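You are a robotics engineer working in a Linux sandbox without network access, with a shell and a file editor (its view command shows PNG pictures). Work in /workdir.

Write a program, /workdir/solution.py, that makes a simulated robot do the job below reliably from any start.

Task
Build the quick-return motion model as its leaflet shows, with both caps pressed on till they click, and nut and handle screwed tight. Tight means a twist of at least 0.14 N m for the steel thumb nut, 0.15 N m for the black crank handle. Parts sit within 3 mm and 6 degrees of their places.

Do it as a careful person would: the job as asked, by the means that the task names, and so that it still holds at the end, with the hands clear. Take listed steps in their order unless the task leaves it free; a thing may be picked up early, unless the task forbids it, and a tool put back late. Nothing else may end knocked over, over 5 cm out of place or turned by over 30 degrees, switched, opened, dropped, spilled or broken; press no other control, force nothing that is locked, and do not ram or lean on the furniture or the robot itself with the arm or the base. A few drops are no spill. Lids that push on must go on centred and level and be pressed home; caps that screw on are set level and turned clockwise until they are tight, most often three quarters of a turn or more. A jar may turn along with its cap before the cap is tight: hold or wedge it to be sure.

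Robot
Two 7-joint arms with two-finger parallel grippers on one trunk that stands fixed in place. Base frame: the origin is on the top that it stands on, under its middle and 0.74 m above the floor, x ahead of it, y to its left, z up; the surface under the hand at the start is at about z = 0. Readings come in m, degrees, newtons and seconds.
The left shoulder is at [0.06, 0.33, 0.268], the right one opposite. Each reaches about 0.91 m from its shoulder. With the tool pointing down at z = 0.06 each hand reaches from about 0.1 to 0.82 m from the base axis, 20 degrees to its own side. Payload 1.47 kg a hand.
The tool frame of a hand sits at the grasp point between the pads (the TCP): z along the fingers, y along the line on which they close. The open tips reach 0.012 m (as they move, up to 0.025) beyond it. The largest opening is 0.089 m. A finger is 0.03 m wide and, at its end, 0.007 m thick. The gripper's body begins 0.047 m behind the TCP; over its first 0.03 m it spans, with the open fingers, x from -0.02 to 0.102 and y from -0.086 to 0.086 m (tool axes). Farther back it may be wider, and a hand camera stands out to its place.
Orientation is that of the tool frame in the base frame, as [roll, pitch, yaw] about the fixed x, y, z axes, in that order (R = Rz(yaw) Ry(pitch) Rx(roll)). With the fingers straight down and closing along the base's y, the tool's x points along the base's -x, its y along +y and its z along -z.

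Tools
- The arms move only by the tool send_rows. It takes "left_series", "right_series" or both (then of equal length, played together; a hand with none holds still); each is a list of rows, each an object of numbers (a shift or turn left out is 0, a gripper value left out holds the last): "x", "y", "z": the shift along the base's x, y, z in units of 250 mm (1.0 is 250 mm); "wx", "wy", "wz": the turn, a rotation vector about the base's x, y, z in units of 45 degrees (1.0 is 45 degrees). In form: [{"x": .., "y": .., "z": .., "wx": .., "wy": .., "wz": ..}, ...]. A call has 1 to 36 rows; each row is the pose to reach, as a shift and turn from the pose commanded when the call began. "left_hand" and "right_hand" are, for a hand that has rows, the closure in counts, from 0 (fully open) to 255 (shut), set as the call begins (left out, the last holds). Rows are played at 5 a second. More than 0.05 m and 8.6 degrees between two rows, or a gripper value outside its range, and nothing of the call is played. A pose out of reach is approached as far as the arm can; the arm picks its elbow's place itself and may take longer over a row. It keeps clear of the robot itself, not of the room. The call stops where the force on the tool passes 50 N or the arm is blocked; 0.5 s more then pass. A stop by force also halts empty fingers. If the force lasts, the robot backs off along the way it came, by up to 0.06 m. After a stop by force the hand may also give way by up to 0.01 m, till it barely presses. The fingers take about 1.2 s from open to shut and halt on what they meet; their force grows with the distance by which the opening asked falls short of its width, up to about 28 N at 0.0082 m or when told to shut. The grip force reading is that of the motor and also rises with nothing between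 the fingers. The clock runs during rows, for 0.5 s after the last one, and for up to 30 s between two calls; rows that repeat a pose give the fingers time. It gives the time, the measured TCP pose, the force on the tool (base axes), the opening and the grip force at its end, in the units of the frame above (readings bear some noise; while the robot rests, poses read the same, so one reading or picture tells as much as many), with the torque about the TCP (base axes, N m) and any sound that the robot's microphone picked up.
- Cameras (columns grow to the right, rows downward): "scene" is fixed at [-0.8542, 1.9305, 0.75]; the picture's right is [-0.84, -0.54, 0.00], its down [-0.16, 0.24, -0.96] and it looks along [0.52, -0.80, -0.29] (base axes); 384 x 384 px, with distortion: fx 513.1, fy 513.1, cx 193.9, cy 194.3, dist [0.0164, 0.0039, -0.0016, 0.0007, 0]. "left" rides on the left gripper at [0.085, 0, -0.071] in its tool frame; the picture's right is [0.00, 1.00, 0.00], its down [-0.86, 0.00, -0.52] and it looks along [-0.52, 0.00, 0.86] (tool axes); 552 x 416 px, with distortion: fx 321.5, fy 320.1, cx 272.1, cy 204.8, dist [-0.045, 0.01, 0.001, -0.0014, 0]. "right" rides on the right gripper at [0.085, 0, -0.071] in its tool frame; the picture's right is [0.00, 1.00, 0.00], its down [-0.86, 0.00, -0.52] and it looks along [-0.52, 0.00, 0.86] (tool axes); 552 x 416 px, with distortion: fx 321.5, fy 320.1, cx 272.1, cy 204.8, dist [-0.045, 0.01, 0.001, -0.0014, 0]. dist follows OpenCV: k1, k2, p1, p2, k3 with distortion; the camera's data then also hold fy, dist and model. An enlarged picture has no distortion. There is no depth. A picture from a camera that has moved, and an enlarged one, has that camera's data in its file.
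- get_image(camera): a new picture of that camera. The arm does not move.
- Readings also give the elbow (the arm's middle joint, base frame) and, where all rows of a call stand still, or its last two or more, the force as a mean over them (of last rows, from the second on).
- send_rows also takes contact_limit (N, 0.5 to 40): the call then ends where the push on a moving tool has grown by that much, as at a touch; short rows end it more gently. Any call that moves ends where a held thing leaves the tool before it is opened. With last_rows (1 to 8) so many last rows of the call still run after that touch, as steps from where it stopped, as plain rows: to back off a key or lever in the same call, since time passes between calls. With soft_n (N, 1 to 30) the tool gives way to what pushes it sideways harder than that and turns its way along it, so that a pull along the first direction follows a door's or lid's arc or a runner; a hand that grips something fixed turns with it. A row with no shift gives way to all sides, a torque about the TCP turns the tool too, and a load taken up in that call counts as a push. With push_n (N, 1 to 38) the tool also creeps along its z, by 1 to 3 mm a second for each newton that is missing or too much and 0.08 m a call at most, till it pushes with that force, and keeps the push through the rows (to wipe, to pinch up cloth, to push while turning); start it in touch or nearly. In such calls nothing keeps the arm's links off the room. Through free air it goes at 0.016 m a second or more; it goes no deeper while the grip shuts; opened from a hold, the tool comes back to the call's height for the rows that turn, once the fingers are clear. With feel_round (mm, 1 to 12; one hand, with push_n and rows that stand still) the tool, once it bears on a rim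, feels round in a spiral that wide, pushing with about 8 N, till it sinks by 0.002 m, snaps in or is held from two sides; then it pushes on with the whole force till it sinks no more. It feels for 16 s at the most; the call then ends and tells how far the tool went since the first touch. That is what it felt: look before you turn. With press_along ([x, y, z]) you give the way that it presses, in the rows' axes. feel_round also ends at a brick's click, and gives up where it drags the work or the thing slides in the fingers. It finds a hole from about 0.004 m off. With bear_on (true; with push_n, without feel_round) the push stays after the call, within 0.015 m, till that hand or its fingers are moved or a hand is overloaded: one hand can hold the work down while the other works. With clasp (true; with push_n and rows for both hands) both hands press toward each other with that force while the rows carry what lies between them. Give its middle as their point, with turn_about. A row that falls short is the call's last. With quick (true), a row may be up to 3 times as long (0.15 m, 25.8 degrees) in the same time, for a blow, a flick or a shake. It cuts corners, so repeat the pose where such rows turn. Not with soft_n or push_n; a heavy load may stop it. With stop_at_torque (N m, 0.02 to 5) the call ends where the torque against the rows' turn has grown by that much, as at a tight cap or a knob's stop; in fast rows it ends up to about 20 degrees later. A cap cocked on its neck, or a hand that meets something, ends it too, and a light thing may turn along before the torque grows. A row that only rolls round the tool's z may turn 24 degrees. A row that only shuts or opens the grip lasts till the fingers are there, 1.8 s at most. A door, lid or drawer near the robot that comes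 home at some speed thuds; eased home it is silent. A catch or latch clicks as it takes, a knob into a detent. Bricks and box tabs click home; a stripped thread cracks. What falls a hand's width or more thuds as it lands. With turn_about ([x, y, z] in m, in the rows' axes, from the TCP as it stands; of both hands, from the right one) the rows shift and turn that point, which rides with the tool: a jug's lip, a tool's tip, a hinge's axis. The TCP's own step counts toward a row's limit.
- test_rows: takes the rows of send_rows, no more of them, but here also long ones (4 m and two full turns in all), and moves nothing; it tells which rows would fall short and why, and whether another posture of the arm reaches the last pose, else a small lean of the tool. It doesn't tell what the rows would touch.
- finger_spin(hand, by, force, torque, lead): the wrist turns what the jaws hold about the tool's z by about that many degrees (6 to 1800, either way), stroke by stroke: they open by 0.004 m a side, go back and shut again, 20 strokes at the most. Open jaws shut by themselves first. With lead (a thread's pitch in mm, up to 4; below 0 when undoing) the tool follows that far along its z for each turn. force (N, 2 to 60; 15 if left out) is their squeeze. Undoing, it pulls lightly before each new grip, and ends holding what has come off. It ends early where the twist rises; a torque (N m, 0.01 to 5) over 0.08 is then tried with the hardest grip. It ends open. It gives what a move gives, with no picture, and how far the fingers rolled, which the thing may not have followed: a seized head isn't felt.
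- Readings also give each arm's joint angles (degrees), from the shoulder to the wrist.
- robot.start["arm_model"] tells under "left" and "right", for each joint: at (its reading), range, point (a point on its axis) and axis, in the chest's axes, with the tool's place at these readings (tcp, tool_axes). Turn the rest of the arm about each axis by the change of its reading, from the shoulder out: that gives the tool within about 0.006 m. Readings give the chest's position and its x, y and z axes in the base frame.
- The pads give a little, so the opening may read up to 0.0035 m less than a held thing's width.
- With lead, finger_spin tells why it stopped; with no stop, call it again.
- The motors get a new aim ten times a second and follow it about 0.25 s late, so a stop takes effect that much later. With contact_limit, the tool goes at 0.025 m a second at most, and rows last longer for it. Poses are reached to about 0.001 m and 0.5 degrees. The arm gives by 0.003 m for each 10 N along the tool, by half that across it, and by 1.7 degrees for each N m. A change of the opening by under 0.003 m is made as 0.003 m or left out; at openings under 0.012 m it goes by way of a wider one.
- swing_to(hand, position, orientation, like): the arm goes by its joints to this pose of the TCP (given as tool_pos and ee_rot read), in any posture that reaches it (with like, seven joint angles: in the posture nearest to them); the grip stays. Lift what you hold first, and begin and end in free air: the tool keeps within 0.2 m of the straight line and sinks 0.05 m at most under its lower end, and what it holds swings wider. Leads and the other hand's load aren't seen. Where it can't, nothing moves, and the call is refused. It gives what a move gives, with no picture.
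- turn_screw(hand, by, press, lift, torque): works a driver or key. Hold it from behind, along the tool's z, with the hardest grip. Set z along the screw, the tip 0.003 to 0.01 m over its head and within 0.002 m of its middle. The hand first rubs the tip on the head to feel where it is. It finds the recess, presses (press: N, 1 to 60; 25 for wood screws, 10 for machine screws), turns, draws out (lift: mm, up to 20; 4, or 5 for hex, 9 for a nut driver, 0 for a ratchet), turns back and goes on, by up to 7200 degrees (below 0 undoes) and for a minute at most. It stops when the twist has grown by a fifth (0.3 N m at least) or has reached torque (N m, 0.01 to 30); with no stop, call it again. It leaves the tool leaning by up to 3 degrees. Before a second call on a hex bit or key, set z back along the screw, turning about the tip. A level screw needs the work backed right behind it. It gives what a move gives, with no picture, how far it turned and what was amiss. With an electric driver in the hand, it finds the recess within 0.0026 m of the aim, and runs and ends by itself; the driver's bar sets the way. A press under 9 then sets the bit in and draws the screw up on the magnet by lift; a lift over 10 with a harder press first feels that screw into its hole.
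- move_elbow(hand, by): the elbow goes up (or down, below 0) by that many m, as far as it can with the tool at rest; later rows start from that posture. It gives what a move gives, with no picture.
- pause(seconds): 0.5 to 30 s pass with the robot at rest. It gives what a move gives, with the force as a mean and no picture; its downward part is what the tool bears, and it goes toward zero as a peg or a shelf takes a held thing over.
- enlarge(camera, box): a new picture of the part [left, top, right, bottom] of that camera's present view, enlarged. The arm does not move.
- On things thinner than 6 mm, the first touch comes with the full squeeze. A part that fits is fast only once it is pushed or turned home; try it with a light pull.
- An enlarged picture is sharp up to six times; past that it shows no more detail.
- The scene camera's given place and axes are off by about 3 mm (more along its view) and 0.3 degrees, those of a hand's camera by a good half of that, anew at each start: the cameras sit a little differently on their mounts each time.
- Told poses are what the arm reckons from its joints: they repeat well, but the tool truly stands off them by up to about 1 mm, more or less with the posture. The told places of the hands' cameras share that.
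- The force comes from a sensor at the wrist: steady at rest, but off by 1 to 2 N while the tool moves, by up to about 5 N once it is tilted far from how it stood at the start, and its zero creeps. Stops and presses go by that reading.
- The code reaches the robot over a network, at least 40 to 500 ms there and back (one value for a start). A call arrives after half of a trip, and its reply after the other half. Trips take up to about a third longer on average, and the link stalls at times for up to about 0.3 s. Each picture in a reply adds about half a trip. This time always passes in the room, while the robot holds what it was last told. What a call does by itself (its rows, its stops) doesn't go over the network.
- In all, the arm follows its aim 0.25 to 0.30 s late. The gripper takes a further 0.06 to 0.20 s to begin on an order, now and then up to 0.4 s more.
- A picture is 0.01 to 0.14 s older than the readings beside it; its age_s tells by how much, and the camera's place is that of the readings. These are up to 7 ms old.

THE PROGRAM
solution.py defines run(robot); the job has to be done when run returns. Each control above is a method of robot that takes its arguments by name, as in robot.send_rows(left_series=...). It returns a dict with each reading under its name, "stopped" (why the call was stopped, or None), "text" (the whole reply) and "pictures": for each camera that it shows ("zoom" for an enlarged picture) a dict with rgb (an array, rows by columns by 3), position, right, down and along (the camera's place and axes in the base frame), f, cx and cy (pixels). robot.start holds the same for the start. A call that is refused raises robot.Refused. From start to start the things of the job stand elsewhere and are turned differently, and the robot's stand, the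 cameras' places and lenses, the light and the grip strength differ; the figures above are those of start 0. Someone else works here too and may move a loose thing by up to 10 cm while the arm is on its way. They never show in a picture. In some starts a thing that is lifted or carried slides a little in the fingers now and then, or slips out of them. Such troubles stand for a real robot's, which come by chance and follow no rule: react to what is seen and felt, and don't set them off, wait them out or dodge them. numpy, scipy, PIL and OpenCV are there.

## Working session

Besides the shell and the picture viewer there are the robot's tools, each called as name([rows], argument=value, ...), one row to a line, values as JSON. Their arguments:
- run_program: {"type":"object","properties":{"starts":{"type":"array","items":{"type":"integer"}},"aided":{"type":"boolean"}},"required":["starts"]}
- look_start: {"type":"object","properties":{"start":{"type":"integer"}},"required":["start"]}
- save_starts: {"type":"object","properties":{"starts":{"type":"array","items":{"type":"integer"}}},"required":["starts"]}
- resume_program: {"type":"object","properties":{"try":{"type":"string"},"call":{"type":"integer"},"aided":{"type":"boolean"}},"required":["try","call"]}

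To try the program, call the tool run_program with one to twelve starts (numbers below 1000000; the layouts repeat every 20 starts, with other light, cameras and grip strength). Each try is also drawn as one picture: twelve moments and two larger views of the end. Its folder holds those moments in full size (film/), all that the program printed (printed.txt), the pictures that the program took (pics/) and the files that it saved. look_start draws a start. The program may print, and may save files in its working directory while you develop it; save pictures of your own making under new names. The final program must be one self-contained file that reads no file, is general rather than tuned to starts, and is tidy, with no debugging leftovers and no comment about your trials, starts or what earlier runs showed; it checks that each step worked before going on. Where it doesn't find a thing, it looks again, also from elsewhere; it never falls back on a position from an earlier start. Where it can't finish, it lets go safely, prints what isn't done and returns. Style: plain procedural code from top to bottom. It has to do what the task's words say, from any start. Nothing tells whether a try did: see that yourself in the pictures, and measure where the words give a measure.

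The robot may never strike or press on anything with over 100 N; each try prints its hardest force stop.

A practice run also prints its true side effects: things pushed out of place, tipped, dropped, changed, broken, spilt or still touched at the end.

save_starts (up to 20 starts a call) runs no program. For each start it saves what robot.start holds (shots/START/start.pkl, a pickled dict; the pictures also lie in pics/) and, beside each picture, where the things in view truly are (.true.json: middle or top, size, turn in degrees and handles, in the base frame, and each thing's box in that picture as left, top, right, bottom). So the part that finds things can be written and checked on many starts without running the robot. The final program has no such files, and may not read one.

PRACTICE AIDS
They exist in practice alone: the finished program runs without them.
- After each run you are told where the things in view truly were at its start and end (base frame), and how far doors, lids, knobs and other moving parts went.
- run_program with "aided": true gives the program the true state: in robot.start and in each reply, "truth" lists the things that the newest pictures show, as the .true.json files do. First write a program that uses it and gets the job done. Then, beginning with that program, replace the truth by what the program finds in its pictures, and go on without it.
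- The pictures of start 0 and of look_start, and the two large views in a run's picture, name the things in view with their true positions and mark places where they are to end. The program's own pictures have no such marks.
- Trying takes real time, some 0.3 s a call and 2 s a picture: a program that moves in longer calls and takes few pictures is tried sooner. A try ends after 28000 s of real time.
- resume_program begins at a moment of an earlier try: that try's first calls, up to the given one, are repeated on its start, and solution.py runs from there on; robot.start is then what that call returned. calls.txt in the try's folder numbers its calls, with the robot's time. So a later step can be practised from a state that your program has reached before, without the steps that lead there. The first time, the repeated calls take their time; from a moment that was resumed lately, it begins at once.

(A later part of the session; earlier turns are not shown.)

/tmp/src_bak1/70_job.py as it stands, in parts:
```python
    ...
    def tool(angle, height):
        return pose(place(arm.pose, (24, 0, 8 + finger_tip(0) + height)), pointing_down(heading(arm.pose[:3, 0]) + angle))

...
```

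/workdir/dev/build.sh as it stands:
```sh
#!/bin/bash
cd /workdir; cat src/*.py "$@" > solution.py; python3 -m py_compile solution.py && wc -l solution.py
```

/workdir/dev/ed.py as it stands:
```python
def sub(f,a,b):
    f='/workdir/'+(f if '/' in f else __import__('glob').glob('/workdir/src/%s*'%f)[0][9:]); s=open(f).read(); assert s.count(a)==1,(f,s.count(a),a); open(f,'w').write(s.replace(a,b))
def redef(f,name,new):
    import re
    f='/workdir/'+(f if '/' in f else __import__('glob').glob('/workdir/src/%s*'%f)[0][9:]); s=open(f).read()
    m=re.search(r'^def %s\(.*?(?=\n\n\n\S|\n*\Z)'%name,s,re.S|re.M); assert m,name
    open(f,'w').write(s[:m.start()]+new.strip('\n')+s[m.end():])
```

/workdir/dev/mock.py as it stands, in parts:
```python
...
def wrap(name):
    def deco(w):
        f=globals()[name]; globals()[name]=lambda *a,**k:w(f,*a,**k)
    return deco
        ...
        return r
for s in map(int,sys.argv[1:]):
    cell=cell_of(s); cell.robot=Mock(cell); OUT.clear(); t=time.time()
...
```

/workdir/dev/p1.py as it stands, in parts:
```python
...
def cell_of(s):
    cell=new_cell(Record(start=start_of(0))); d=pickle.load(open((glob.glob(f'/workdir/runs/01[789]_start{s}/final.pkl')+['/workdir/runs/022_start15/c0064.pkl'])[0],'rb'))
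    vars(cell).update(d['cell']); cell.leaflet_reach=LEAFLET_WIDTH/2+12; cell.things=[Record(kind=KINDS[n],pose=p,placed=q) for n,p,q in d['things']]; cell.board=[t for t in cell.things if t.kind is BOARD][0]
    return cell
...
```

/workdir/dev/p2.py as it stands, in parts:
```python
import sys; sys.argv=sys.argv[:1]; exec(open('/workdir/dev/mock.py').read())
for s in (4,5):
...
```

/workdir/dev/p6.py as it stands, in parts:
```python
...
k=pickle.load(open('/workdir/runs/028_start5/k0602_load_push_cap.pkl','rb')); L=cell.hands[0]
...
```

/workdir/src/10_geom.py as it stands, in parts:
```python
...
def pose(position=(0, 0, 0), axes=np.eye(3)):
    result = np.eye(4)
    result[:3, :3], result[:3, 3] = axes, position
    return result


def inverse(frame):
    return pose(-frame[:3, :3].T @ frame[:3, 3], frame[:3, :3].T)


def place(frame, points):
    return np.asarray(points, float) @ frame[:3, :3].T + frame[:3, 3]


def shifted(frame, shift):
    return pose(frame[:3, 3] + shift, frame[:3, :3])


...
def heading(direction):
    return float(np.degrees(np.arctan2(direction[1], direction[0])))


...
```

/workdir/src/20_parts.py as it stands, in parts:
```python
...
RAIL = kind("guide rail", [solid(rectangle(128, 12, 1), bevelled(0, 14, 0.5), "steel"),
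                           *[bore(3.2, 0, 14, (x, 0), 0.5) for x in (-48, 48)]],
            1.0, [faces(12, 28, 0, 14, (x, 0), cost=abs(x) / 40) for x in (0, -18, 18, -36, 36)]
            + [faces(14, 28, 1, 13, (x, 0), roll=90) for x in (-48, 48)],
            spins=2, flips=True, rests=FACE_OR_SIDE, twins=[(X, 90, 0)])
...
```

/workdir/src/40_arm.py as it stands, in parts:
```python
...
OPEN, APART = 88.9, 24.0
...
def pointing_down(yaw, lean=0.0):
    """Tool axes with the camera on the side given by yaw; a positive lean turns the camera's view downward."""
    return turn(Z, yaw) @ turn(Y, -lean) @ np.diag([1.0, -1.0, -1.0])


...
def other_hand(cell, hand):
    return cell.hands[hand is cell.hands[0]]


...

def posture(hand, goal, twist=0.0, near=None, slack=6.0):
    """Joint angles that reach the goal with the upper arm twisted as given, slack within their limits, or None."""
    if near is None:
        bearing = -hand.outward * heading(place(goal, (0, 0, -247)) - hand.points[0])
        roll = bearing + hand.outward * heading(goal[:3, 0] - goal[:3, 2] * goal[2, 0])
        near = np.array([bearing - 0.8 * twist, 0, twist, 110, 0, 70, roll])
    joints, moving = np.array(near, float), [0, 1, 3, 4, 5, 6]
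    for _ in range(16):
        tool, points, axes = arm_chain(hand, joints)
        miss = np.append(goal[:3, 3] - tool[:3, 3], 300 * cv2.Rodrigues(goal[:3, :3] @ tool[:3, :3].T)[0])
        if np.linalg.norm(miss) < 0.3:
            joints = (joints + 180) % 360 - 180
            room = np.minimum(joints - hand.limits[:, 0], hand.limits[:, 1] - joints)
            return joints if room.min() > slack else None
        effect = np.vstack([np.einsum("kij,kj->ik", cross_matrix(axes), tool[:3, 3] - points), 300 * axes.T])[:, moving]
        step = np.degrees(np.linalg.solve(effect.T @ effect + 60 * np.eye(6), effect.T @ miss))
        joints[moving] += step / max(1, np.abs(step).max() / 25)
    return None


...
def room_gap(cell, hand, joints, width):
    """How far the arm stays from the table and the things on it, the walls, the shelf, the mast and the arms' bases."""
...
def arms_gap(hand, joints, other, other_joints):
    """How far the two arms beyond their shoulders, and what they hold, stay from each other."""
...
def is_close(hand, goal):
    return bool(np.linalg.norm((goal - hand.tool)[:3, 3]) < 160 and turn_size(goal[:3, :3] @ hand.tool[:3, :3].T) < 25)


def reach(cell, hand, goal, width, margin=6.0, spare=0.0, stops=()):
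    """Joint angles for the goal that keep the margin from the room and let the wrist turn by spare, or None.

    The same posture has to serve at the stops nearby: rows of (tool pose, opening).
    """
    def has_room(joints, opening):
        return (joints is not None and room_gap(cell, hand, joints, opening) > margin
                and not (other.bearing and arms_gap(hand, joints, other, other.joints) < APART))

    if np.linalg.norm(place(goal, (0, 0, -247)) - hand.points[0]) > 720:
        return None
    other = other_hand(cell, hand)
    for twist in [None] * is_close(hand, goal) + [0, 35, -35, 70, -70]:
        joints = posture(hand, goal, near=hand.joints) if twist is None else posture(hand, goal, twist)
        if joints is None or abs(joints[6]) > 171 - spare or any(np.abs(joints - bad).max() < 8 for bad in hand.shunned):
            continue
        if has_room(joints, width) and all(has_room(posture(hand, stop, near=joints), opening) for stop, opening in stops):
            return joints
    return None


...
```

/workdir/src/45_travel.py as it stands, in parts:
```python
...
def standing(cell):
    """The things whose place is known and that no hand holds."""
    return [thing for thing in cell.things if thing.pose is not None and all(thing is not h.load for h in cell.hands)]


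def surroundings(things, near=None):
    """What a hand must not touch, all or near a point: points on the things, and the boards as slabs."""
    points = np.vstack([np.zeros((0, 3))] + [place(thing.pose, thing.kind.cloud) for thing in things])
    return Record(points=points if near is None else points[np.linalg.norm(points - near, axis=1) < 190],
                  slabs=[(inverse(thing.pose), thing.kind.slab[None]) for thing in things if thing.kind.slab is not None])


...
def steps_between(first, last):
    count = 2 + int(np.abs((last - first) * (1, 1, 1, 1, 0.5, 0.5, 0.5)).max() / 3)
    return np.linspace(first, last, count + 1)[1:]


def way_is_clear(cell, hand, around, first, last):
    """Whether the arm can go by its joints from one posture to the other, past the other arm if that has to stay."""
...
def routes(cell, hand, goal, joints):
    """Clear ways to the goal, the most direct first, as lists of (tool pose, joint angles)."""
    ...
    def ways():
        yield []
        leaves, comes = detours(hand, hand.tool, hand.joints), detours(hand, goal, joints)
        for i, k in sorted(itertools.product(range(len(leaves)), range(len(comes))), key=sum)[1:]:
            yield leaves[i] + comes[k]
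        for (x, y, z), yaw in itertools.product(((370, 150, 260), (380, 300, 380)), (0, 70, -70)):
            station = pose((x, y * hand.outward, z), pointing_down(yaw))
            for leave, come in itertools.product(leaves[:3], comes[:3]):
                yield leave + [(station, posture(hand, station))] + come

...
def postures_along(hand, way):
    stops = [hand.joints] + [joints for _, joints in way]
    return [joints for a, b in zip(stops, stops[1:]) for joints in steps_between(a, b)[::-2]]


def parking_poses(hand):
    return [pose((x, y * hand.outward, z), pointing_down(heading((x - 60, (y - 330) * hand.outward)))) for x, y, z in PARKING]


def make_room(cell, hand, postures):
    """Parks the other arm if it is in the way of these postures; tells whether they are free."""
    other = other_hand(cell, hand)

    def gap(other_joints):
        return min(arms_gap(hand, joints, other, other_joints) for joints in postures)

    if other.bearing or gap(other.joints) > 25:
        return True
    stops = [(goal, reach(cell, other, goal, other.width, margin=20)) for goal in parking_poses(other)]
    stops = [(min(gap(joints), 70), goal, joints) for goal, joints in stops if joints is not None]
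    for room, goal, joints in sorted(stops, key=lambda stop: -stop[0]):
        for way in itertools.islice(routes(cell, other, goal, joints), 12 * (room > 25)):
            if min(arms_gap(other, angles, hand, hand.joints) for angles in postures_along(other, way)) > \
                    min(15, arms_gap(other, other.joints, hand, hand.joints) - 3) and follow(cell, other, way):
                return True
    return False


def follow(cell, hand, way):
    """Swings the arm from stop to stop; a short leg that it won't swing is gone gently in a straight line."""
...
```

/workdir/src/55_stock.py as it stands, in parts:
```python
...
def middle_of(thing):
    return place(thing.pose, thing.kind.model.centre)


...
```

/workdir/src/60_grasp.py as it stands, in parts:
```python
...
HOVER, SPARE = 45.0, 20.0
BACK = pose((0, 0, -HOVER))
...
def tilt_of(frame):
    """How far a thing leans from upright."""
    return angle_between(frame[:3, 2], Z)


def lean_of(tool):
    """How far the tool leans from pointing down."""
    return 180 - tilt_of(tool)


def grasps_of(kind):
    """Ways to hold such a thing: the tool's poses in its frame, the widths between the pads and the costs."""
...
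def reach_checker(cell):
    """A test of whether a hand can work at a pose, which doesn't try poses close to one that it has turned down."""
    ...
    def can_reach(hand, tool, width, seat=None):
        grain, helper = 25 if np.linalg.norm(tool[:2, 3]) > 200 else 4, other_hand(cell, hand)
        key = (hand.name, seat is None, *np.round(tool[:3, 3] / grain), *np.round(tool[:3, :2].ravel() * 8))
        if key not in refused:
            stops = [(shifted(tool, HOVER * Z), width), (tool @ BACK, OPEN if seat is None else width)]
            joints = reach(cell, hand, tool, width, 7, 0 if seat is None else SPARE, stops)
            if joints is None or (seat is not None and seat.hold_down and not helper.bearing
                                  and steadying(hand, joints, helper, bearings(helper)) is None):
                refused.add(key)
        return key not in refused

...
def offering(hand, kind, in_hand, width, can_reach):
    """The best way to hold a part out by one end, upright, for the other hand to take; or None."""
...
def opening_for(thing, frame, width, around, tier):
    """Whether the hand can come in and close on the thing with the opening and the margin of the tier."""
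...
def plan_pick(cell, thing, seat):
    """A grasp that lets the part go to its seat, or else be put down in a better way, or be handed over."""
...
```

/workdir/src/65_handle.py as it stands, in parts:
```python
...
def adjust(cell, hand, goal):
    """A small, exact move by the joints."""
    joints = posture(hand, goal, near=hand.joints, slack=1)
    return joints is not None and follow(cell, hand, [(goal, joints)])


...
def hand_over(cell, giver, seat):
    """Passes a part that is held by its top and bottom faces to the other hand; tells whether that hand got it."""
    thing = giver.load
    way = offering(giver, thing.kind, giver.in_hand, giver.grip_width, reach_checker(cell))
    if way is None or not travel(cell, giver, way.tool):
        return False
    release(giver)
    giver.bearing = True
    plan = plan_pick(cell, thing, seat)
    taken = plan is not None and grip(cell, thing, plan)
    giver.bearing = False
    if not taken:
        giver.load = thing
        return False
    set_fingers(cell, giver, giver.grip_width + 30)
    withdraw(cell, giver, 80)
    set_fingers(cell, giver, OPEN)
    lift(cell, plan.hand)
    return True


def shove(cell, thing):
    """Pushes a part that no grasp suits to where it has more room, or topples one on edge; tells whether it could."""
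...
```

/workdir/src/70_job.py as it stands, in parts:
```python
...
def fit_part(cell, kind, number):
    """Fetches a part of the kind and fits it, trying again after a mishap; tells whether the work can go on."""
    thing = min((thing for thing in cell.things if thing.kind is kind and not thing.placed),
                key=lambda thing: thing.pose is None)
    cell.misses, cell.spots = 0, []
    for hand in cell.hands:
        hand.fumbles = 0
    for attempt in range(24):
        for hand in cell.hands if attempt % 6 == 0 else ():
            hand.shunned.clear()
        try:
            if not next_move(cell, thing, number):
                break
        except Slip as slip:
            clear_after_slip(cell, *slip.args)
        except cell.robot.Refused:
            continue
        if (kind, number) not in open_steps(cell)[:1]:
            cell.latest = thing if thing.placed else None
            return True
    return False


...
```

```bash
cd /workdir; sed -n 1,120p src/55_stock.py; cat > dev/q6.py <<'E'
import sys
src=open('/workdir/dev/mock.py').read()
i=src.index("for s in map(int,sys.argv[1:]):")
exec(src[:i])
class Stop(Exception): pass
@wrap('make_room')
def _(f,cell,hand,ps):
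    t=time.time(); r=f(cell,hand,ps)
    if not r and time.time()-t>0.5:
        o=other_hand(cell,hand)
        print('FAILED',hand.name,hand.tool[:3,3],hand.joints.round(),'other',o.tool[:3,3],o.joints.round(),'gap now',arms_gap(hand,hand.joints,o,o.joints),'other room',room_gap(cell,o,o.joints,o.width),'min gap',min(arms_gap(hand,q,o,o.joints) for q in ps))
        for g in parking_poses(o):
            q=reach(cell,o,g,o.width,margin=20)
            print(g[:3,3],None if q is None else (q.round(),round(min(arms_gap(hand,p,o,q) for p in ps)),[round(min(arms_gap(o,a,hand,hand.joints) for a in postures_along(o,w))) for w in itertools.islice(routes(cell,o,g,q),12)]))
        raise Stop
    return r
exec(src[i:])
E
timeout 200 python3 dev/q6.py 18 2>&1 | cut -c1-250 | head -12
```

```text
# ---------------------------------------------------------------- knowing where things are

PARTS = (WHEEL, ARM, RAM, DOUBLE_ARROW, CURVED_ARROW, PIN, BLOCK, RAIL, RAIL, LINK, HANDLE, CAP, CAP, NUT)
SURE = 0.33


def new_cell(robot):
    cell = Record(robot=robot, hands=[new_hand(name, robot.start) for name in ("left", "right")], wall=-450.0,
                  leaflet=pose((515, 0, 0)), leaflet_reach=700.0, middle=0.0, heard="", misses=0, spots=[], latest=None,
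                  dead_ends={kind.name: [] for kind in PARTS},
                  mast=pose(axes=turn(Z, robot.start.get("head pan, tilt", (0, 0))[0])),
                  board=Record(kind=BOARD, pose=None, placed=False),
                  things=[Record(kind=kind, pose=None, placed=False) for kind in PARTS])
    cell.things.append(cell.board)
    take_readings(cell, robot.start)
    centres, radii, _ = arm_balls(cell.hands[1], cell.hands[1].joints)
    cell.wall = min(cell.wall, (centres[:, 1] - radii).min() - 12)
    return cell


def middle_of(thing):
    return place(thing.pose, thing.kind.model.centre)


def holder_of(cell, thing):
    return next((hand for hand in cell.hands if hand.load is thing), None)


def viewpoint(target, yaw, slant, distance, aim=8.0):
    """The tool's pose for seeing the target from the side given by yaw, aim degrees above the picture's middle."""
    axes = pointing_down(yaw, 31 - aim - slant)
    return pose(target + distance * turn(Z, yaw) @ turn(Y, slant) @ Z - axes @ LENS, axes)


def overview(cell, hand, x, y, yaw=0.0):
    """A list with a picture of the table round a point, or an empty one if the hand can't get there."""
    if not travel(cell, hand, viewpoint(np.array([x, y, 0]), yaw, 0, 420, 0)):
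        return []
    view = photograph(cell, hand, place(pose((x, y, 0), turn(Z, yaw)), [(-230, -200, 0), (210, 200, 0)]), 0, 2.2)
    if not hand.calibrated:
        calibrate(hand, view)
    blank_out_robot(cell, hand, view)
    return [view]


def overviews(cell, spots):
    views = []
    for x, y, yaw in spots:
        for hand in sorted(cell.hands, key=lambda hand: -y * hand.outward):
            picture = overview(cell, hand, x, y, yaw)
            views += picture
            if picture:
                break
    return views


def on_table(cell, points):
    """Which points lie where a loose part can be: not under the leaflet, the walls or the robot's feet."""
    local = place(inverse(cell.leaflet), points)
    feet = np.min([np.linalg.norm((points - hand.points[0])[:, :2], axis=1) for hand in cell.hands], axis=0)
    return (((local[:, 0] < -7) | (np.abs(local[:, 1]) > cell.leaflet_reach)) & (points[:, 0] > -100) & (feet > 62)
            & (points[:, 0] < 725) & (points[:, 1] > cell.wall) & (points[:, 1] < cell.middle + 750))


def move_board(cell, frame):
    """Takes a new pose for the motion board; what has been put on it goes along."""
    for thing in cell.things:
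        if thing.placed:
            thing.pose = frame @ inverse(cell.board.pose) @ thing.pose
    cell.board.pose = frame


def find_board(cell, views):
    found = candidates([], BOARD, views, lambda points: (points[:, 0] > 120) & (points[:, 0] < 560), 3)
    if found and found[0].fit.score > 0.25:
        move_board(cell, found[0].pose)
    return bool(found) and found[0].fit.score > 0.25


def take_stock(cell):
    """Looks over the table and finds the boards, the leaflet and, roughly, the parts."""
    views = []
    for x, yaw, offsets in ((380, 0, (-330, 330, -110, 110)), (320, 25, (-220, 220, 0))):
        views += overviews(cell, [(x, y, yaw) for y in offsets])
        if find_board(cell, views):
            break
    else:
        return False
    cell.middle = cell.board.pose[1, 3]
    cell.wall = cell.middle - 630
    views += overviews(cell, [(380, y, 0) for y in cell.middle + np.array([-400, 400]) if abs(y) > 430]
                       + [(290, cell.middle + y, 0) for y in (-430, 430, -190, 190)])
    explain(views, cell.board)
    for side in (-1, 1):
        found = candidates([], TRAY, views, lambda points: (points[:, 0] > 200) & (points[:, 0] < 500)
                           & ((points[:, 1] - cell.middle) * side > 170), 4)
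        if found and found[0].fit.score > 0.25:
            for thing in [found[0]] + fittings_of(found[0], views):
                cell.things.append(thing)
                explain(views, thing)
    cell.leaflet, cell.leaflet_reach = find_leaflet(views, cell.middle), LEAFLET_WIDTH / 2 + 12

    def region(points):
        return (on_table(cell, points) & (points[:, 0] > 120) & (points[:, 0] < 590)
                & (np.abs(points[:, 1] - cell.middle) < 600) & ~over_model(standing(cell), points))

    for least in (0.45, 0.38):
        for kind, parts in itertools.groupby([thing for thing in cell.things if thing.pose is None], lambda thing: thing.kind):
            for thing, lead in zip(parts, leads(cell, kind, views, region)):
                if min(lead.fit.score, support(kind.model, lead.pose, views).score) > least:
                    thing.pose = lead.pose
                    explain(views, thing)
    for thing in cell.things:
        if thing.pose is None and not follow_leads(cell, thing, views, region):
            locate(cell, thing)
    return True


FAILED right [396.2   -7.78 132.6 ] [ 48.  12.   1. 118. -14.  60. -47.] other [216.75 -35.69 138.99] [  67.   -6.    0.  140.    0.   47. -143.] gap now 5.986217880987322 other room 84.59461591975855 min gap 7.322449493155588
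[400. 340. 320.] (array([ -2., -27.,   0., 128.,   0.,  80.,   0.]), 171, [-68, -72, -56, -69, -59, -63, -22, -34, -64, -62, -60, -60])
[350. 500. 320.] (array([-30., -28.,   0., 128.,   0.,  80.,   0.]), 328, [-59, -75, -62, -77, -65, -70, -18, -32, -63, -49, -66, -60])
[220. 620. 320.] (array([-61., -29.,   0., 129.,   0.,  80.,   0.]), 298, [-62, -82, -63, -83, -80, -66, -82, -68, -9, -62, -31, -62])
[330. 340. 440.] (array([ -2., -35.,   0., 113.,   0., 102.,   0.]), 218, [-63, -79, -58, -64, -57, -57, -20, -29, -62, -62, -60, -60])
[ 60. 700. 330.] (array([-90., -21.,   0., 121.,   0.,  80.,  -0.]), 275, [-70, -90, -68, -85, -84, -63, -83, -63, -7, -64, -28, -63])
[470. 400. 420.] None
Traceback (most recent call last):
  File "/workdir/dev/q6.py", line 17, in <module>
    exec(src[i:])
    ~~~~^^^^^^^^^
  File "<string>", line 5, in <module>
```

```bash
cd /workdir; cat > dev/q7.py <<'E'
__name__='x'; exec(open('/workdir/dev/p1.py').read())
cell=cell_of(14); cell.things=[]; h=cell.hands[0]
def flipped(hand,goal,twist,j5):
    bearing = -hand.outward * heading(place(goal, (0, 0, -247)) - hand.points[0])
    roll = bearing + hand.outward * heading(goal[:3, 0] - goal[:3, 2] * goal[2, 0])
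    return posture(hand,goal,near=np.array([bearing-twist,0,twist,160,j5,-30,roll+180]))
for r in (110,130,150,170,190,210,230,260):
  for yaw in (0,90,-90,180):
    T=pose((60+r,330,35),pointing_down(yaw))
    f=lambda q: None if q is None else round(room_gap(cell,h,q,40))
    qs=[flipped(h,T,tw,j5) for tw in (70,-70,100,-100) for j5 in (150,-150)]
    print(r,yaw,[f(posture(h,T,tw)) for tw in (0,35,70)],[f(q) for q in qs],[q.round().astype(int).tolist() for q in qs if q is not None][:2])
E
python3 dev/q7.py
```

```text
110 0 [None, None, None] [None, None, None, None, None, None, None, None] []
110 90 [None, None, None] [None, None, None, None, None, None, None, None] []
110 -90 [None, None, None] [None, None, None, None, None, None, None, None] []
110 180 [None, None, None] [None, None, None, None, None, None, None, None] []
130 0 [None, None, None] [None, None, None, None, None, None, None, None] []
130 90 [None, None, None] [None, None, None, None, None, None, None, None] []
130 -90 [None, None, None] [None, None, None, None, None, None, None, None] []
130 180 [None, None, None] [None, None, None, None, None, None, None, None] []
150 0 [None, None, None] [41, 41, 41, 41, None, None, None, None] [[-93, -43, 70, 173, -117, -46, 97], [-93, -44, 70, 173, -117, -46, 97]]
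150 90 [None, None, None] [None, None, 29, 29, None, None, None, None] [[93, -44, -70, 173, 117, -46, -7], [93, -44, -70, 173, 117, -46, -7]]
150 -90 [None, None, None] [29, 29, None, None, None, None, None, None] [[-93, -43, 70, 173, -117, -46, 7], [-93, -44, 70, 173, -117, -46, 7]]
150 180 [None, None, None] [-12, -12, -12, -12, None, None, None, None] [[-93, -44, 70, 173, -117, -46, -83], [-93, -44, 70, 173, -117, -46, -83]]
170 0 [None, None, None] [64, 64, 64, 64, None, None, None, None] [[-86, -20, 70, 163, -140, -30, 127], [-86, -20, 70, 163, -140, -30, 127]]
170 90 [None, None, None] [49, 49, 49, 49, None, None, None, None] [[-86, -20, 70, 163, -140, -30, -143], [-86, -20, 70, 164, -140, -30, -143]]
170 -90 [None, None, None] [49, 49, 49, 49, None, None, None, None] [[-86, -20, 70, 163, -140, -30, 37], [-86, -20, 70, 164, -140, -30, 37]]
170 180 [None, None, None] [8, 8, 8, 8, None, None, None, None] [[-86, -20, 70, 163, -140, -30, -53], [-86, -20, 70, 164, -140, -30, -53]]
190 0 [None, None, None] [None, None, None, None, None, None, None, None] []
190 90 [None, None, None] [None, None, None, None, None, None, None, None] []
190 -90 [None, None, None] [None, None, None, None, None, None, None, None] []
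190 180 [None, None, None] [None, None, None, None, None, None, None, None] []
210 0 [None, None, None] [93, 93, 93, 93, 93, 93, 93, 93] [[-64, 8, 70, 152, 164, -26, -160], [-64, 8, 70, 152, 164, -26, -160]]
210 90 [None, None, None] [89, 89, 89, 89, 89, 89, 89, 89] [[-64, 8, 70, 152, 164, -26, -70], [-64, 8, 70, 152, 164, -26, -70]]
210 -90 [None, None, None] [89, 89, 89, 89, 89, 89, 89, 89] [[-64, 8, 70, 152, 164, -26, 110], [-64, 8, 70, 152, 164, -26, 110]]
210 180 [None, None, None] [47, 47, 47, 47, 47, 47, 47, 47] [[-64, 8, 70, 152, 164, -26, 20], [-64, 8, 70, 152, 164, -26, 20]]
230 0 [None, None, 59] [93, 93, 93, 93, 93, 93, 93, 93] [[-61, 14, 70, 149, 153, -29, -147], [-61, 14, 70, 149, 153, -29, -147]]
230 90 [None, None, 59] [93, 93, 93, 93, 93, 93, 93, 93] [[-61, 14, 70, 149, 153, -29, -57], [-61, 14, 70, 149, 153, -29, -57]]
230 -90 [None, None, 59] [93, 93, 93, 93, 93, 93, 93, 93] [[-61, 14, 70, 149, 153, -29, 123], [-61, 14, 70, 149, 153, -29, 123]]
230 180 [None, None, 59] [67, 67, 67, 67, 67, 67, 67, 67] [[-61, 14, 70, 149, 153, -29, 33], [-61, 14, 70, 149, 153, -29, 33]]
260 0 [85, 88, 93] [93, 93, 93, 93, 93, 93, 93, 93] [[-58, 22, 70, 145, 141, -34, -135], [-58, 22, 70, 145, 141, -34, -135]]
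260 90 [85, 88, 93] [93, 93, 93, 93, 93, 93, 93, 93] [[-58, 22, 70, 145, 141, -34, -45], [-58, 22, 70, 145, 141, -34, -45]]
260 -90 [85, 88, 93] [93, 93, 93, 93, 93, 93, 93, 93] [[-58, 22, 70, 145, 141, -34, 135], [-58, 22, 70, 145, 141, -34, 135]]
260 180 [None, 88, 93] [93, 93, 93, 93, 93, 93, 93, 93] [[-58, 22, 70, 145, 141, -34, 45], [-58, 22, 70, 145, 141, -34, 45]]
```

```bash
cd /workdir; rm -rf /tmp/src_bak5; cp -r src /tmp/src_bak5; cat > /tmp/e.py <<'E'
exec(open('/workdir/dev/ed.py').read())
sub('45','''def make_room(cell, hand, postures):
    """Parks the other arm if it is in the way of these postures; tells whether they are free."""
    other = other_hand(cell, hand)

    def gap(other_joints):
        return min(arms_gap(hand, joints, other, other_joints) for joints in postures)

    if other.bearing or gap(other.joints) > 25:
        return True
''','''def back_away(cell, hand):
    """Shifts the tool a little, without turning it, to where its arm is farther from the other; tells whether it did."""
    other, around = other_hand(cell, hand), surroundings(standing(cell))

    def gap(joints):
        return arms_gap(hand, joints, other, other.joints)

    goals = [shifted(hand.tool, shift) for shift in itertools.product((-80, 0, 80), (-80, 0, 80), (0, 60))]
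    stops = [(goal, posture(hand, goal, near=hand.joints)) for goal in goals]
    for goal, joints in sorted((stop for stop in stops if stop[1] is not None), key=lambda stop: -gap(stop[1])):
        if gap(joints) > gap(hand.joints) + 15 and min(map(gap, steps_between(hand.joints, joints))) > gap(hand.joints) - 3 \\
                and way_is_clear(cell, hand, around, hand.joints, joints):
            return follow(cell, hand, [(goal, joints)])
    return False


def make_room(cell, hand, postures):
    """Parks the other arm if it is in the way of these postures; tells whether they are free."""
    other = other_hand(cell, hand)

    def gap(other_joints):
        return min(arms_gap(hand, joints, other, other_joints) for joints in postures)

    if other.bearing or gap(other.joints) > 25:
        return True
    while arms_gap(hand, hand.joints, other, other.joints) < 90 and back_away(cell, other):
        continue
''')
sub('60','''        grain, helper = 25 if np.linalg.norm(tool[:2, 3]) > 200 else 4, other_hand(cell, hand)
''','''        feet = [np.zeros(2)] + [arm.points[0, :2] for arm in cell.hands]
        grain, helper = 25 if np.linalg.norm(feet - tool[:2, 3], axis=1).min() > 200 else 4, other_hand(cell, hand)
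''')
E
python3 /tmp/e.py; (timeout 280 python3 dev/mock.py 18 19 0 1 2 3 > /tmp/m3 2>&1 &) ; timeout 280 python3 dev/mock.py 14 4 5 6 7 9 2>&1 | cut -c1-330; cut -c1-330 /tmp/m3
```

```text
14 18s 160 | whe l2.7p15 | pin l0.7 | arm l1.0 | blo l2.7 | rai r1.2 | rai shove False [0. 0. 0.] FAIL(90 at [ 174. -295.    5.]) | ram r1.0 | lin r1.7p15 | cap r1.5 | cap l0.7 | han | nut l2.7p30 lay 5 r0.3 | arr r1.1 | arr r1.7
4 16s 159 | whe l2.6p15 | pin l0.7 | arm l1.0 | blo l2.7 | rai r3.1+11 | rai r1.4 | ram r0.8 | lin r2.0p15 | cap r1.2 | cap l0.9 | han l0.4 | nut l0.2 | arr r1.7 | arr r1.8
5 23s 165 | whe l0.8 | pin l0.7 | arm l3.2+11 | blo r4.8+11p30 lay 0 r2.7 | rai r1.0 | rai r0.9 | ram r0.8 | lin r1.9p15 | cap r1.2 | cap l0.7 | han l0.4 | nut l0.2 | arr r2.2 | arr l2.5 [gap -16 92 lift [ 230. -258.  116.] l1 [  74.   34.   -0.   89.    1.   57. -105.]]
6 28s 163 | whe r1.0 | pin l1.1 | arm l1.8 | blo r3.0 | rai r2.1+11 | rai r0.9 | ram r0.7 | lin r1.4p15 | cap r1.1 | cap r0.8 | han r0.4 | nut l0.3 | arr r4.0+7 | arr r1.8
7 34s 173 | whe r2.5p15 | pin l0.6 | arm l2.0 | blo l2.9 | rai r1.1 | rai r1.6 | ram r2.4p45 lay 0 r0.7 16s | lin r1.7p15 | cap l1.3 lay 0 r0.7 | cap l0.6 | han | nut l0.5 | arr r2.6 | arr r1.7
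9 24s 159 | whe r1.6 | pin r0.7 | arm l1.3 | blo r2.9 | rai r0.6 | rai r1.0 | ram | lin r1.5p15 | cap r1.1 | cap l1.2 | han l0.8 | nut r0.3 | arr r1.0 | arr r2.0
18 40s 172 | whe r2.4 | pin l0.5 | arm l3.6+11 | blo l2.8 | rai l2.0 | rai r1.8 | ram r1.0 | lin r1.5p15 | cap l0.6 | cap l5.2p180 lay 115 l4.1p90 25 l0.8 23s | han l0.4 | nut l0.6 | arr r1.4 | arr r2.3
19 34s 162 | whe l1.2 | pin r0.8 | arm l1.4 | blo l3.0 | rai r1.4 | rai r1.6 | ram r0.6 | lin r1.6p15 | cap r1.4 | cap l1.1 | han l0.6 | nut l0.8 | arr r5.2+11p30 19s | arr r2.2
0 48s 171 | whe l1.0 | pin l1.9p15 30s | arm l3.2+11 | blo l4.2 | rai r1.2 | rai r0.8 | ram r0.9 | lin r1.6p15 | cap l0.6 lay 0 r1.1 | cap l5.8p45 lay 25 l0.6 | han l0.4 | nut l0.2 | arr r1.3 | arr r1.8
```

```bash
cd /workdir; cat > dev/q5.py <<'E'
__name__='x'; exec(open('/workdir/dev/p1.py').read())
cell=cell_of(14); k=RAIL
th=[t for t in cell.things if t.kind is k and tilt_of(t.pose)>50][0]
others=[o for o in standing(cell) if o is not th]; around=surroundings(others,middle_of(th)); F,W,C=grasps_of(k); T=th.pose@F
num=np.flatnonzero((T[:,2,2]<-0.35)&(np.abs(T[:,2,1])<0.72)); ok=[i for i in num if opening_for(th,F[i],W[i],around,2)]
h=cell.hands[0]
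for i in sorted(ok,key=lambda i:-place(T[i],(0,0,-247))[1])[:12]:
    q=posture(h,T[i]) if posture(h,T[i]) is not None else posture(h,T[i],35)
    st=[(shifted(T[i], HOVER * Z), W[i]+7), (T[i] @ BACK, OPEN)]
    print(round(lean_of(T[i])),round(heading(T[i][:3,0])),T[i][:3,3].round(),q.round(),round(room_gap(cell,h,q,21)),[None if posture(h,s,near=q) is None else round(room_gap(cell,h,posture(h,s,near=q),w)) for s,w in st],reach_checker(cell)(h,T[i],21),offering(h,k,inverse(F[i]),14,reach_checker(cell)) is not None,place(inverse(F[i]),k.model.centre))
E
python3 dev/q5.py
```

```text
15 95 [ 170. -241.   31.] [  44.   37.   35.  114.  -42.   25. -158.] 11 [-3, 7] False True [-46.36  -0.    38.89]
15 -85 [ 170. -241.   31.] [ 79.  30.   0. 116.   5.  19. -10.] 11 [-3, 7] False False [46.36  0.   38.89]
15 95 [ 170. -246.   31.] [  44.   38.   35.  113.  -42.   26. -158.] 8 [-7, 2] False True [-41.36  -0.    37.39]
15 -85 [ 170. -246.   31.] [ 79.  31.   0. 115.   5.  19. -10.] 8 [-7, 2] False False [41.36  0.   37.39]
15 95 [ 170. -250.   31.] [  45.   38.   35.  112.  -42.   26. -158.] 5 [-10, -1] False True [-37.36  -0.    36.39]
15 -85 [ 170. -250.   31.] [ 79.  32.   0. 114.   5.  20. -10.] 5 [-10, -1] False False [37.36  0.   36.39]
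0 95 [ 169. -239.   27.] [  49.   43.   35.  100.  -31.   48. -166.] -10 [None, None] False True [-57.    -0.    21.96]
0 -85 [ 169. -239.   27.] [ 79.  36.   0. 101.   0.  43.  -6.] -10 [-32, -32] False False [57.    0.   21.96]
0 95 [ 169. -239.   28.] [  49.   42.   35.  100.  -31.   48. -166.] -11 [None, None] False True [-57.    -0.    22.96]
0 -85 [ 169. -239.   28.] [ 79.  36.   0. 101.   0.  43.  -6.] -11 [-32, -32] False False [57.    0.   22.96]
0 95 [ 169. -239.   29.] [  49.   42.   35.  100.  -31.   48. -166.] -11 [None, None] False True [-57.    -0.    23.96]
0 -85 [ 169. -239.   29.] [ 79.  36.   0. 101.   0.  43.  -6.] -11 [-32, -32] False False [57.    0.   23.96]
```

```bash
cd /workdir; cat > /tmp/e.py <<'E'
exec(open('/workdir/dev/ed.py').read())
sub('40','''def posture(hand, goal, twist=0.0, near=None, slack=6.0):
    """Joint angles that reach the goal with the upper arm twisted as given, slack within their limits, or None."""
    if near is None:
        bearing = -hand.outward * heading(place(goal, (0, 0, -247)) - hand.points[0])
        roll = bearing + hand.outward * heading(goal[:3, 0] - goal[:3, 2] * goal[2, 0])
        near = np.array([bearing - 0.8 * twist, 0, twist, 110, 0, 70, roll])
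    joints, moving''','''def rough_posture(hand, goal, twist=0.0, over=False):
    """A first guess at the joint angles, with the upper arm twisted as given and the wrist turned over or not."""
    bearing = -hand.outward * heading(place(goal, (0, 0, -247)) - hand.points[0])
    roll = bearing + hand.outward * heading(goal[:3, 0] - goal[:3, 2] * goal[2, 0])
    return np.array([bearing - 0.8 * twist, 0, twist, *((160, 150, -30, roll + 180) if over else (110, 0, 70, roll))])


def posture(hand, goal, near, slack=6.0):
    """Joint angles near the given ones that reach the goal, slack within their limits, or None."""
    joints, moving''')
sub('40','''    if np.linalg.norm(place(goal, (0, 0, -247)) - hand.points[0]) > 720:
        return None
    other = other_hand(cell, hand)
    for twist in [None] * is_close(hand, goal) + [0, 35, -35, 70, -70]:
        joints = posture(hand, goal, near=hand.joints) if twist is None else posture(hand, goal, twist)
''','''    other, span = other_hand(cell, hand), np.linalg.norm(place(goal, (0, 0, -247)) - hand.points[0])
    if span > 720:
        return None
    wrists = (False, True) if cell.cramped and span < 260 else (False,)
    guesses = [rough_posture(hand, goal, twist, over) for over in wrists for twist in (0, 35, -35, 70, -70)]
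    for guess in [hand.joints] * is_close(hand, goal) + guesses:
        joints = posture(hand, goal, guess)
''')
sub('40','''    The same posture has to serve at the stops nearby: rows of (tool pose, opening).
''','''    The same posture has to serve at the stops nearby: rows of (tool pose, opening).
    Where the work is cramped against the arm's own base, the wrist may turn over.
''')
sub('45','posture(hand, station))','posture(hand, station, rough_posture(hand, station)))')
sub('55','misses=0, spots=[], latest=None,\n                  dead_ends','misses=0, spots=[], latest=None,\n                  cramped=False, dead_ends')
sub('70','''    plan = plan_pick(cell, thing, seat)
    if plan is None:
        return shove(cell, thing)
''','''    plan = plan_pick(cell, thing, seat)
    if not cell.cramped and (plan is None or plan.hand.fumbles) and \\
            min(np.linalg.norm((middle_of(thing) - hand.points[0])[:2]) for hand in cell.hands) < 260:
        cell.cramped = True
        plan = plan_pick(cell, thing, seat)
    if plan is None:
        return shove(cell, thing)
''')
sub('70','cell.misses, cell.spots = 0, []','cell.misses, cell.spots, cell.cramped = 0, [], False')
E
python3 /tmp/e.py; sed -i 's/posture(hand, \([a-z]*\), near=/posture(hand, \1, /g; s/posture(hand, goal, near=hand.joints, slack=1)/posture(hand, goal, hand.joints, slack=1)/' src/*.py; grep -n "posture(" src/*.py dev/t_log.py | grep -v "^src/40.*def\|bearing_post" | cut -c1-170; timeout 280 python3 dev/mock.py 14 2>&1 | cut -c1-330
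```

```text
src/40_arm.py:189:    guesses = [rough_posture(hand, goal, twist, over) for over in wrists for twist in (0, 35, -35, 70, -70)]
src/40_arm.py:191:        joints = posture(hand, goal, guess)
src/40_arm.py:194:        if has_room(joints, width) and all(has_room(posture(hand, stop, joints), opening) for stop, opening in stops):
src/45_travel.py:70:    stops = [(via, posture(hand, via, joints)) for via in vias]
src/45_travel.py:90:                yield leave + [(station, posture(hand, station, rough_posture(hand, station)))] + come
src/45_travel.py:116:    stops = [(goal, posture(hand, goal, hand.joints)) for goal in goals]
src/45_travel.py:168:        for way in itertools.islice(routes(cell, hand, goal, posture(hand, goal, joints)), 6):
src/65_handle.py:10:    joints = posture(hand, goal, hand.joints, slack=1)
14 50s 181 | whe l2.7p15 | pin l0.7 | arm l1.0 | blo l2.7 | rai r1.2 | rai r1.7+11p90 l2.5p15 [gap 96 -16 set_fingers [327.  -4. 207.] l90 [ 31. -13.   0. 170. 139.  72. 105.]] [NOIK [ 31. -13.   0. 170. 139.  72. 105.]] [gap 79 -0 lift [417. -14. 246.] l15 [41. 16.  0. 92.  5. 86. 20.]] [gap 37 -1 lift [417. -14. 301.] l15 [41.
```

```bash
cd /workdir; timeout 280 python3 dev/mock.py 14 2>&1 | cut -c300-900; grep -n -i "hand_over" runs/03[2-4]_start1/log.txt | head -5 | cut -c1-200; cat dev/t_log.py | head -120
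```

```text
 lift [417. -14. 301.] l15 [41. 16.  0. 83.  5. 95. 21.]] lay 5 l1.1 24s | ram r1.0 | lin r1.7p15 | cap r1.5 | cap l0.7 | han | nut l2.7p30 lay 5 r0.3 | arr r1.1 | arr r1.7

# ---- dev only
import pickle,time,sys,os,traceback
np.set_printoptions(precision=1,suppress=True,linewidth=200)
DEV=Record(n=0,calls=0,truth={},cell=None,t=0.0,pics=0,stop=None,depth=0,only=None,at=None)
TN={'motion board':BOARD,'parts board':TRAY,'blue crank wheel':WHEEL,'orange timing pin':PIN,'yellow slotted arm':ARM,'brass slide block':BLOCK,'guide rail':RAIL,'green ram':RAM,'black link':LINK,'curved red arrow':CURVED_ARROW,'double red arrow':DOUBLE_ARROW,'white push cap':CAP,'steel thumb nut':NUT,'black crank handle':HANDLE}
KINDS={k.name:k for k in list(TN.values())+[REST,HOLDER]}
LOG=open('log.txt','w',buffering=1)
def say(*a): print('%4d %4.0f'%(DEV.calls,DEV.t),*a,file=LOG)
class Spy:
    def __init__(s,r): s.r=r; s.start=r.start; s.Refused=r.Refused
    def __getattr__(s,n):
        f=getattr(s.r,n)
        def g(**k):
            try: r=f(**k)
            except s.Refused as e: say('   REFUSED',n,str(e)[:200]); raise
            DEV.calls+=1; DEV.t=r.get('time',DEV.t); DEV.last=r
            if 'truth' in r:
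                ts=r['truth']; DEV.truth=ts['things'] if isinstance(ts,dict) else ts
            extra={x:r[x] for x in r if x.split('_')[0] not in ('left','right','chest') and 'joints allow' not in x and x not in ('time','text','pictures','truth','stopped','chest position','chest axes','head pan, tilt')}
            hp=(extra.get('hardest press of base, trunk or arm so far'),extra.get('stops so far'))
            if getattr(DEV,'hp',(None,None))==hp: extra.pop('hardest press of base, trunk or arm so far',0); extra.pop('stops so far',0)
            DEV.hp=hp
            if (r.get('stopped') or extra or n=='finger_spin' or 'push_n' in k) and n!='enlarge':
                h=k.get('hand') or ('left' if 'left_series' in k else 'right')
                say('   .',n,{x:v for x,v in k.items() if 'series' not in x and x not in ('like','position','orientation','press_along','soft_n','bear_on')},'|',(r.get('stopped') or '').replace('the force on the tool changed by as much as was asked','TOUCH').split('; the commanded')[0].replace('stopped in ','')[:160],{x:str(v)[:200] for x,v in extra.items() if not x.startswith('stopped')},'at',np.array(r[h+'_tool_pos'])*1000,'F',r[h+'_contact_force'],'M',r[h+'_moment'],'w %.1f'%(r[h+'_gripper_width']*1000),'rot',r[h+'_ee_rot'],r[h+'_joint angles'] if any('leant' in x for x in r) else '')
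                if n=='finger_spin': say('     ',[l for l in r['text'].split('\n') if not l.startswith(('left_','right_','chest','time','head'))])
            return r
        return g
def true_err(kind,frame):
    p=place(frame,kind.model.centre); tr=[t for t in DEV.truth if TN.get(t['name']) is kind]
    if not tr: return 'tilt %.0f'%tilt_of(frame)
    t=min(tr,key=lambda t:np.linalg.norm(np.array(t['centre'])*1000-p))
    return 'err %s tilt %.0f/%s'%(p-np.array(t['centre'])*1000,tilt_of(frame),t.get('tilt'))
def snap(name,views,items,others=()):
    ims=[]
    for v in views:
        k=min(1.5,620/v.rgb.shape[1]); im=cv2.resize(np.clip(v.rgb[:,:,::-1].astype(np.float32)*(0.75+0.25*v.free[...,None]),0,255).astype(np.uint8),None,fx=k,fy=k,interpolation=cv2.INTER_AREA)
        for m,T in items:
            i,o=edges_in_view(m,T,v,others,3000); px=(project(v,place(T,m.edge[i]))[0]+.5)*k-.5
            for p,q in zip(px,o): cv2.circle(im,(int(p[0]*16),int(p[1]*16)),11,(0,0,255) if q else (0,255,0),-1,cv2.LINE_AA,4)
        ims.append(im)
    if ims:
        H=max(i.shape[0] for i in ims); cv2.imwrite('s%04d_%s.jpg'%(DEV.calls,name.replace(' ','_')),np.hstack([cv2.copyMakeBorder(i,0,H-i.shape[0],0,4,0) for i in ims]))
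def keep(name,views,**k):
    pickle.dump(dict(views=[dict(jpg=cv2.imencode('.png',np.clip(v.rgb.astype(np.float32)*0.7,0,255).astype(np.uint8))[1],camera=v.camera,focal=v.focal,centre=v.centre,free=cv2.imencode('.png',v.free)[1],distance=v.distance) for v in views],truth=DEV.truth,**k),open('k%04d_%s.pkl'%(DEV.calls,name.replace(' ','_')),'wb'))
def state_of(cell): return [(t.kind.name,None if t.pose is None else t.pose.copy(),t.placed) for t in cell.things]
def wrap(name):
    def deco(w):
        f=globals()[name]; globals()[name]=lambda *a,**k:w(f,*a,**k)
    return deco
@wrap('photograph')
def _(f,*a):
    v=f(*a); DEV.views=getattr(DEV,'views',[])[-1:]+[v]; return v
@wrap('support')
def _(f,*a):
    DEV.fit=f(*a); return DEV.fit
@wrap('take_stock')
def _(f,cell):
    t=time.process_time(); r=f(cell); say('stock',r,'cpu %.0f'%(time.process_time()-t),'board',cell.board.pose[:3,3],'%.1f'%heading(cell.board.pose[:3,0]),'leaf',cell.leaflet[:2,3],[h.mount[:3,3]-LENS for h in cell.hands])
    return r
@wrap('find_leaflet')
def _(f,views,*a):
    keep('survey',views); return f(views,*a)
@wrap('inspect')
def _(f,cell,thing):
    t=time.process_time(); st=state_of(cell); r=f(cell,thing); fit=support(thing.kind.model,thing.pose,DEV.views)
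    say(' inspect',thing.kind.name,r,middle_of(thing),'s%.2f'%fit.score,true_err(thing.kind,thing.pose),'cpu %.1f'%(time.process_time()-t))
    snap('insp_'+thing.kind.name,DEV.views,[(thing.kind.model,thing.pose)]); keep('insp_'+thing.kind.name,DEV.views,state=st,index=cell.things.index(thing),pose=thing.pose); return r
@wrap('plan_pick')
def _(f,cell,thing,seat):
    t=time.process_time(); p=f(cell,thing,seat)
    say(' plan',None if p is None else '%s cost %.2f open +%d pitch %.0f lean %.0f yaw %.0f at %s'%(p.hand.name,p.cost,p.opening-p.width,lean_of(p.frame),lean_of(thing.pose@p.frame),heading((thing.pose@p.frame)[:3,0]),place(p.frame,(0,0,finger_tip(p.width)))),'cpu %.1f'%(time.process_time()-t)); return p
@wrap('grip')
def _(f,cell,thing,plan):
    r=f(cell,thing,plan); say(' grip',r,'w %.1f/%.1f'%(plan.hand.width,plan.width)); return r
@wrap('measure_load')
def _(f,cell,hand):
    old=getattr(hand,'in_hand',None); t=time.process_time(); r=f(cell,hand)
    if True:
        k=hand.load.kind; v=DEV.views[-1]
        say('  load e%.2f'%support(k.model,hand.in_hand,[v]).edges,'d',(place(hand.in_hand,k.model.centre)-place(old,k.model.centre)).round(2).tolist(),Rotation.from_matrix(hand.in_hand[:3,:3]@old[:3,:3].T).as_rotvec(degrees=True),true_err(k,hand.tool@hand.in_hand),'cpu %.1f'%(time.process_time()-t))
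        snap('load_'+k.name,[v],[(k.model,hand.in_hand)]); keep('load_'+k.name,[v],kind=k.name,old=old,pose=hand.in_hand,width=hand.width,tool=hand.tool)
    else: say('  LOST')
    return r
@wrap('refit_assembly')
def _(f,cell,bases,views):
    old={t:t.pose for t in [cell.board]+bases}; t0=time.process_time(); st=state_of(cell); r=f(cell,bases,views); pl=[(t.kind.model,t.pose) for t in cell.things if t.placed]
    say('  seat',r,*['%s e%.2f d%s'%(t.kind.name[-5:],support(t.kind.model,t.pose,views,[o for o in pl if o[1] is not t.pose]).edges,middle_of(t)-place(old[t],t.kind.model.centre)) for t in old],'cpu %.1f'%(time.process_time()-t0))
    snap('seat',views,[(t.kind.model,t.pose) for t in old],pl); keep('seat',views,state=st,bases=[cell.things.index(b) for b in bases]); return r
@wrap('advance')
def _(f,cell,hand,*a):
    r=f(cell,hand,*a); say('  advance left %.1f'%r,'F',hand.force,'off',(hand.tool[:2,3]-a[0][:2,3]).round(2).tolist()); return r
@wrap('travel')
def _(f,cell,hand,goal,*a):
    n=len(hand.shunned); r=f(cell,hand,goal,*a)
    if not r and len(hand.shunned)>n: say('  TRAVEL FAILED',hand.name,hand.tool[:3,3],'->',goal[:3,3],'lean %.0f yaw %.0f'%(lean_of(goal),heading(goal[:3,0])))
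    return r
@wrap('check_seated')
def _(f,cell,hand,thing,seat):
    r=f(cell,hand,thing,seat); say(' seated',r,'e%.2f'%DEV.fit.edges,'d',middle_of(thing)-place(seat.pose,thing.kind.model.centre),'truth vs seat',true_err(thing.kind,seat.pose))
    snap('seated_'+thing.kind.name,DEV.views,[(thing.kind.model,thing.pose)]); keep('seated_'+thing.kind.name,DEV.views,state=state_of(cell),index=cell.things.index(thing),seat=seat.pose); return r
@wrap('put_down')
def _(f,cell,hand):
    r=f(cell,hand); say(' put_down',r,hand.tool[:3,3],'lean %.0f'%lean_of(hand.tool)); return r
@wrap('slide_on')
def _(f,cell,hand,seat,tool):
    r=f(cell,hand,seat,tool); say('  slide_on',r,'short',seat.short,'height %.1f'%(hand.tool[2,3]-tool[2,3]-seat.short),'goal z %.1f'%tool[2,3],true_err(hand.load.kind,seat.pose)); return r
def checkpoint(cell,name):
    pickle.dump(dict(things=state_of(cell),cell={k:v for k,v in vars(cell).items() if k not in ('robot','hands','things','board','latest')},hands=[{k:v for k,v in vars(h).items() if k!='load'} for h in cell.hands],calls=DEV.calls),open(name,'wb'))
def restore(cell,name):
    d=pickle.load(open(name,'rb')); vars(cell).update(d['cell']); DEV.calls=DEV.at or d['calls']
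    cell.things=[Record(kind=KINDS[n],pose=p,placed=q) for n,p,q in d['things']]; cell.board=[t for t in cell.things if t.kind is BOARD][0]
    for h,v in zip(cell.hands,d['hands']): vars(h).update(v)
@wrap('fit_part')
def _(f,cell,kind,number):
    if len(placed(cell,kind))>number: return True
    if DEV.only is not None and kind not in DEV.only: return DEV.stop is None
    checkpoint(cell,'c%04d.pkl'%DEV.calls); say('STEP',kind.name,number); r=f(cell,kind,number)
    if not r: say('FAILED',kind.name)
```

```bash
cd /workdir; sed -n 120,200p dev/t_log.py; cat dev/odd.sh; dev/build.sh dev/t_log.py; python3 -c "import ast;ast.parse(open('solution.py').read())"; wc -l solution.py
```

```text
    if not r: say('FAILED',kind.name)
    return r and kind is not DEV.stop
if os.path.exists('/workdir/dev/conf.py'): exec(open('/workdir/dev/conf.py').read())
@wrap('run')
def _(f,robot):
    robot=Spy(robot); t=time.time()
    if getattr(DEV,'resume',None):
        st=robot.start; robot.start=dict(pickle.load(open('/workdir/shots/0/start.pkl','rb')),**{k:v for k,v in st.items() if k!='pictures'})
        globals()['take_stock']=lambda cell:(restore(cell,DEV.resume),take_readings(cell,st),True)[-1]
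    try: f(robot)
    except Exception: say(traceback.format_exc()); print('CRASH')
    say('END real %.0f cpu %.0f rss %d'%(time.time()-t,time.process_time(),__import__('resource').getrusage(0).ru_maxrss/1000))
@wrap('adjust')
def _(f,cell,hand,goal):
    r=f(cell,hand,goal); say('  adjust',r,'res',(hand.tool[:3,3]-goal[:3,3]).round(2).tolist(),'%.2f'%turn_size(hand.tool[:3,:3]@goal[:3,:3].T)); return r
@wrap('press_on')
def _(f,cell,hand,seat):
    r=f(cell,hand,seat); say('  press_on',r,'height %.1f'%(hand.tool[2,3]-finger_tip(0)-seat.pose[2,3]-13)); return r
@wrap('steady_arm')
def _(f,cell,hand,seat):
    r=f(cell,hand,seat); hand=other_hand(cell,hand); say('  steady',r,hand.name,'height %.1f'%(hand.tool[2,3]-finger_tip(0)-placed(cell,ARM)[0].pose[2,3]-8),hand.force); return r
@wrap('true_pose')
def _(f,cell,thing,frame,views):
    r=f(cell,thing,frame,views); say('  true_pose e%.2f'%r[1],'d',place(r[0],thing.kind.model.centre)-place(frame,thing.kind.model.centre),Rotation.from_matrix(r[0][:3,:3]@frame[:3,:3].T).as_rotvec(degrees=True),true_err(thing.kind,r[0]),'arm',[t.get('tilt') for t in DEV.truth if 'slotted' in t['name']]); return r
@wrap('screw_on')
def _(f,cell,hand,*a):
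    z=hand.tool[2,3]; r=f(cell,hand,*a); say('  screw_on',r,'sank %.1f'%(z-hand.tool[2,3])); return r
for nm in ('clear_after_slip','hand_over','shove','find_board_again','locate','set_in'):
    @wrap(nm)
    def _(f,*a,nm=nm):
        r=f(*a)
        if nm not in ('locate','set_in') or not r: say(' '+nm.upper(),r)
        return r
#!/bin/bash
# anomalies of runs
for r in "$@"; do echo "== $r"; awk '/STEP/{step=$0; shown=0} /False|FAILED|SLIP|SHOVE|HAND_OVER|FIND_BOARD|put_down|leant|left the tool|Traceback|Error|blocked|plan None|END/{ if(!shown){print step; shown=1}; print }' /workdir/runs/$r/log.txt | sed "s/ cpu [0-9.]*$//; s/  */ /g" | cut -c1-${W:-130} | awk '{k=$3 $4 $5 $6; if(k==last){n++} else {if(n>1)print "   (x" n ")"; n=1; print}; last=k}' | head -${N:-25}; done
2622 solution.py
2622 solution.py
```

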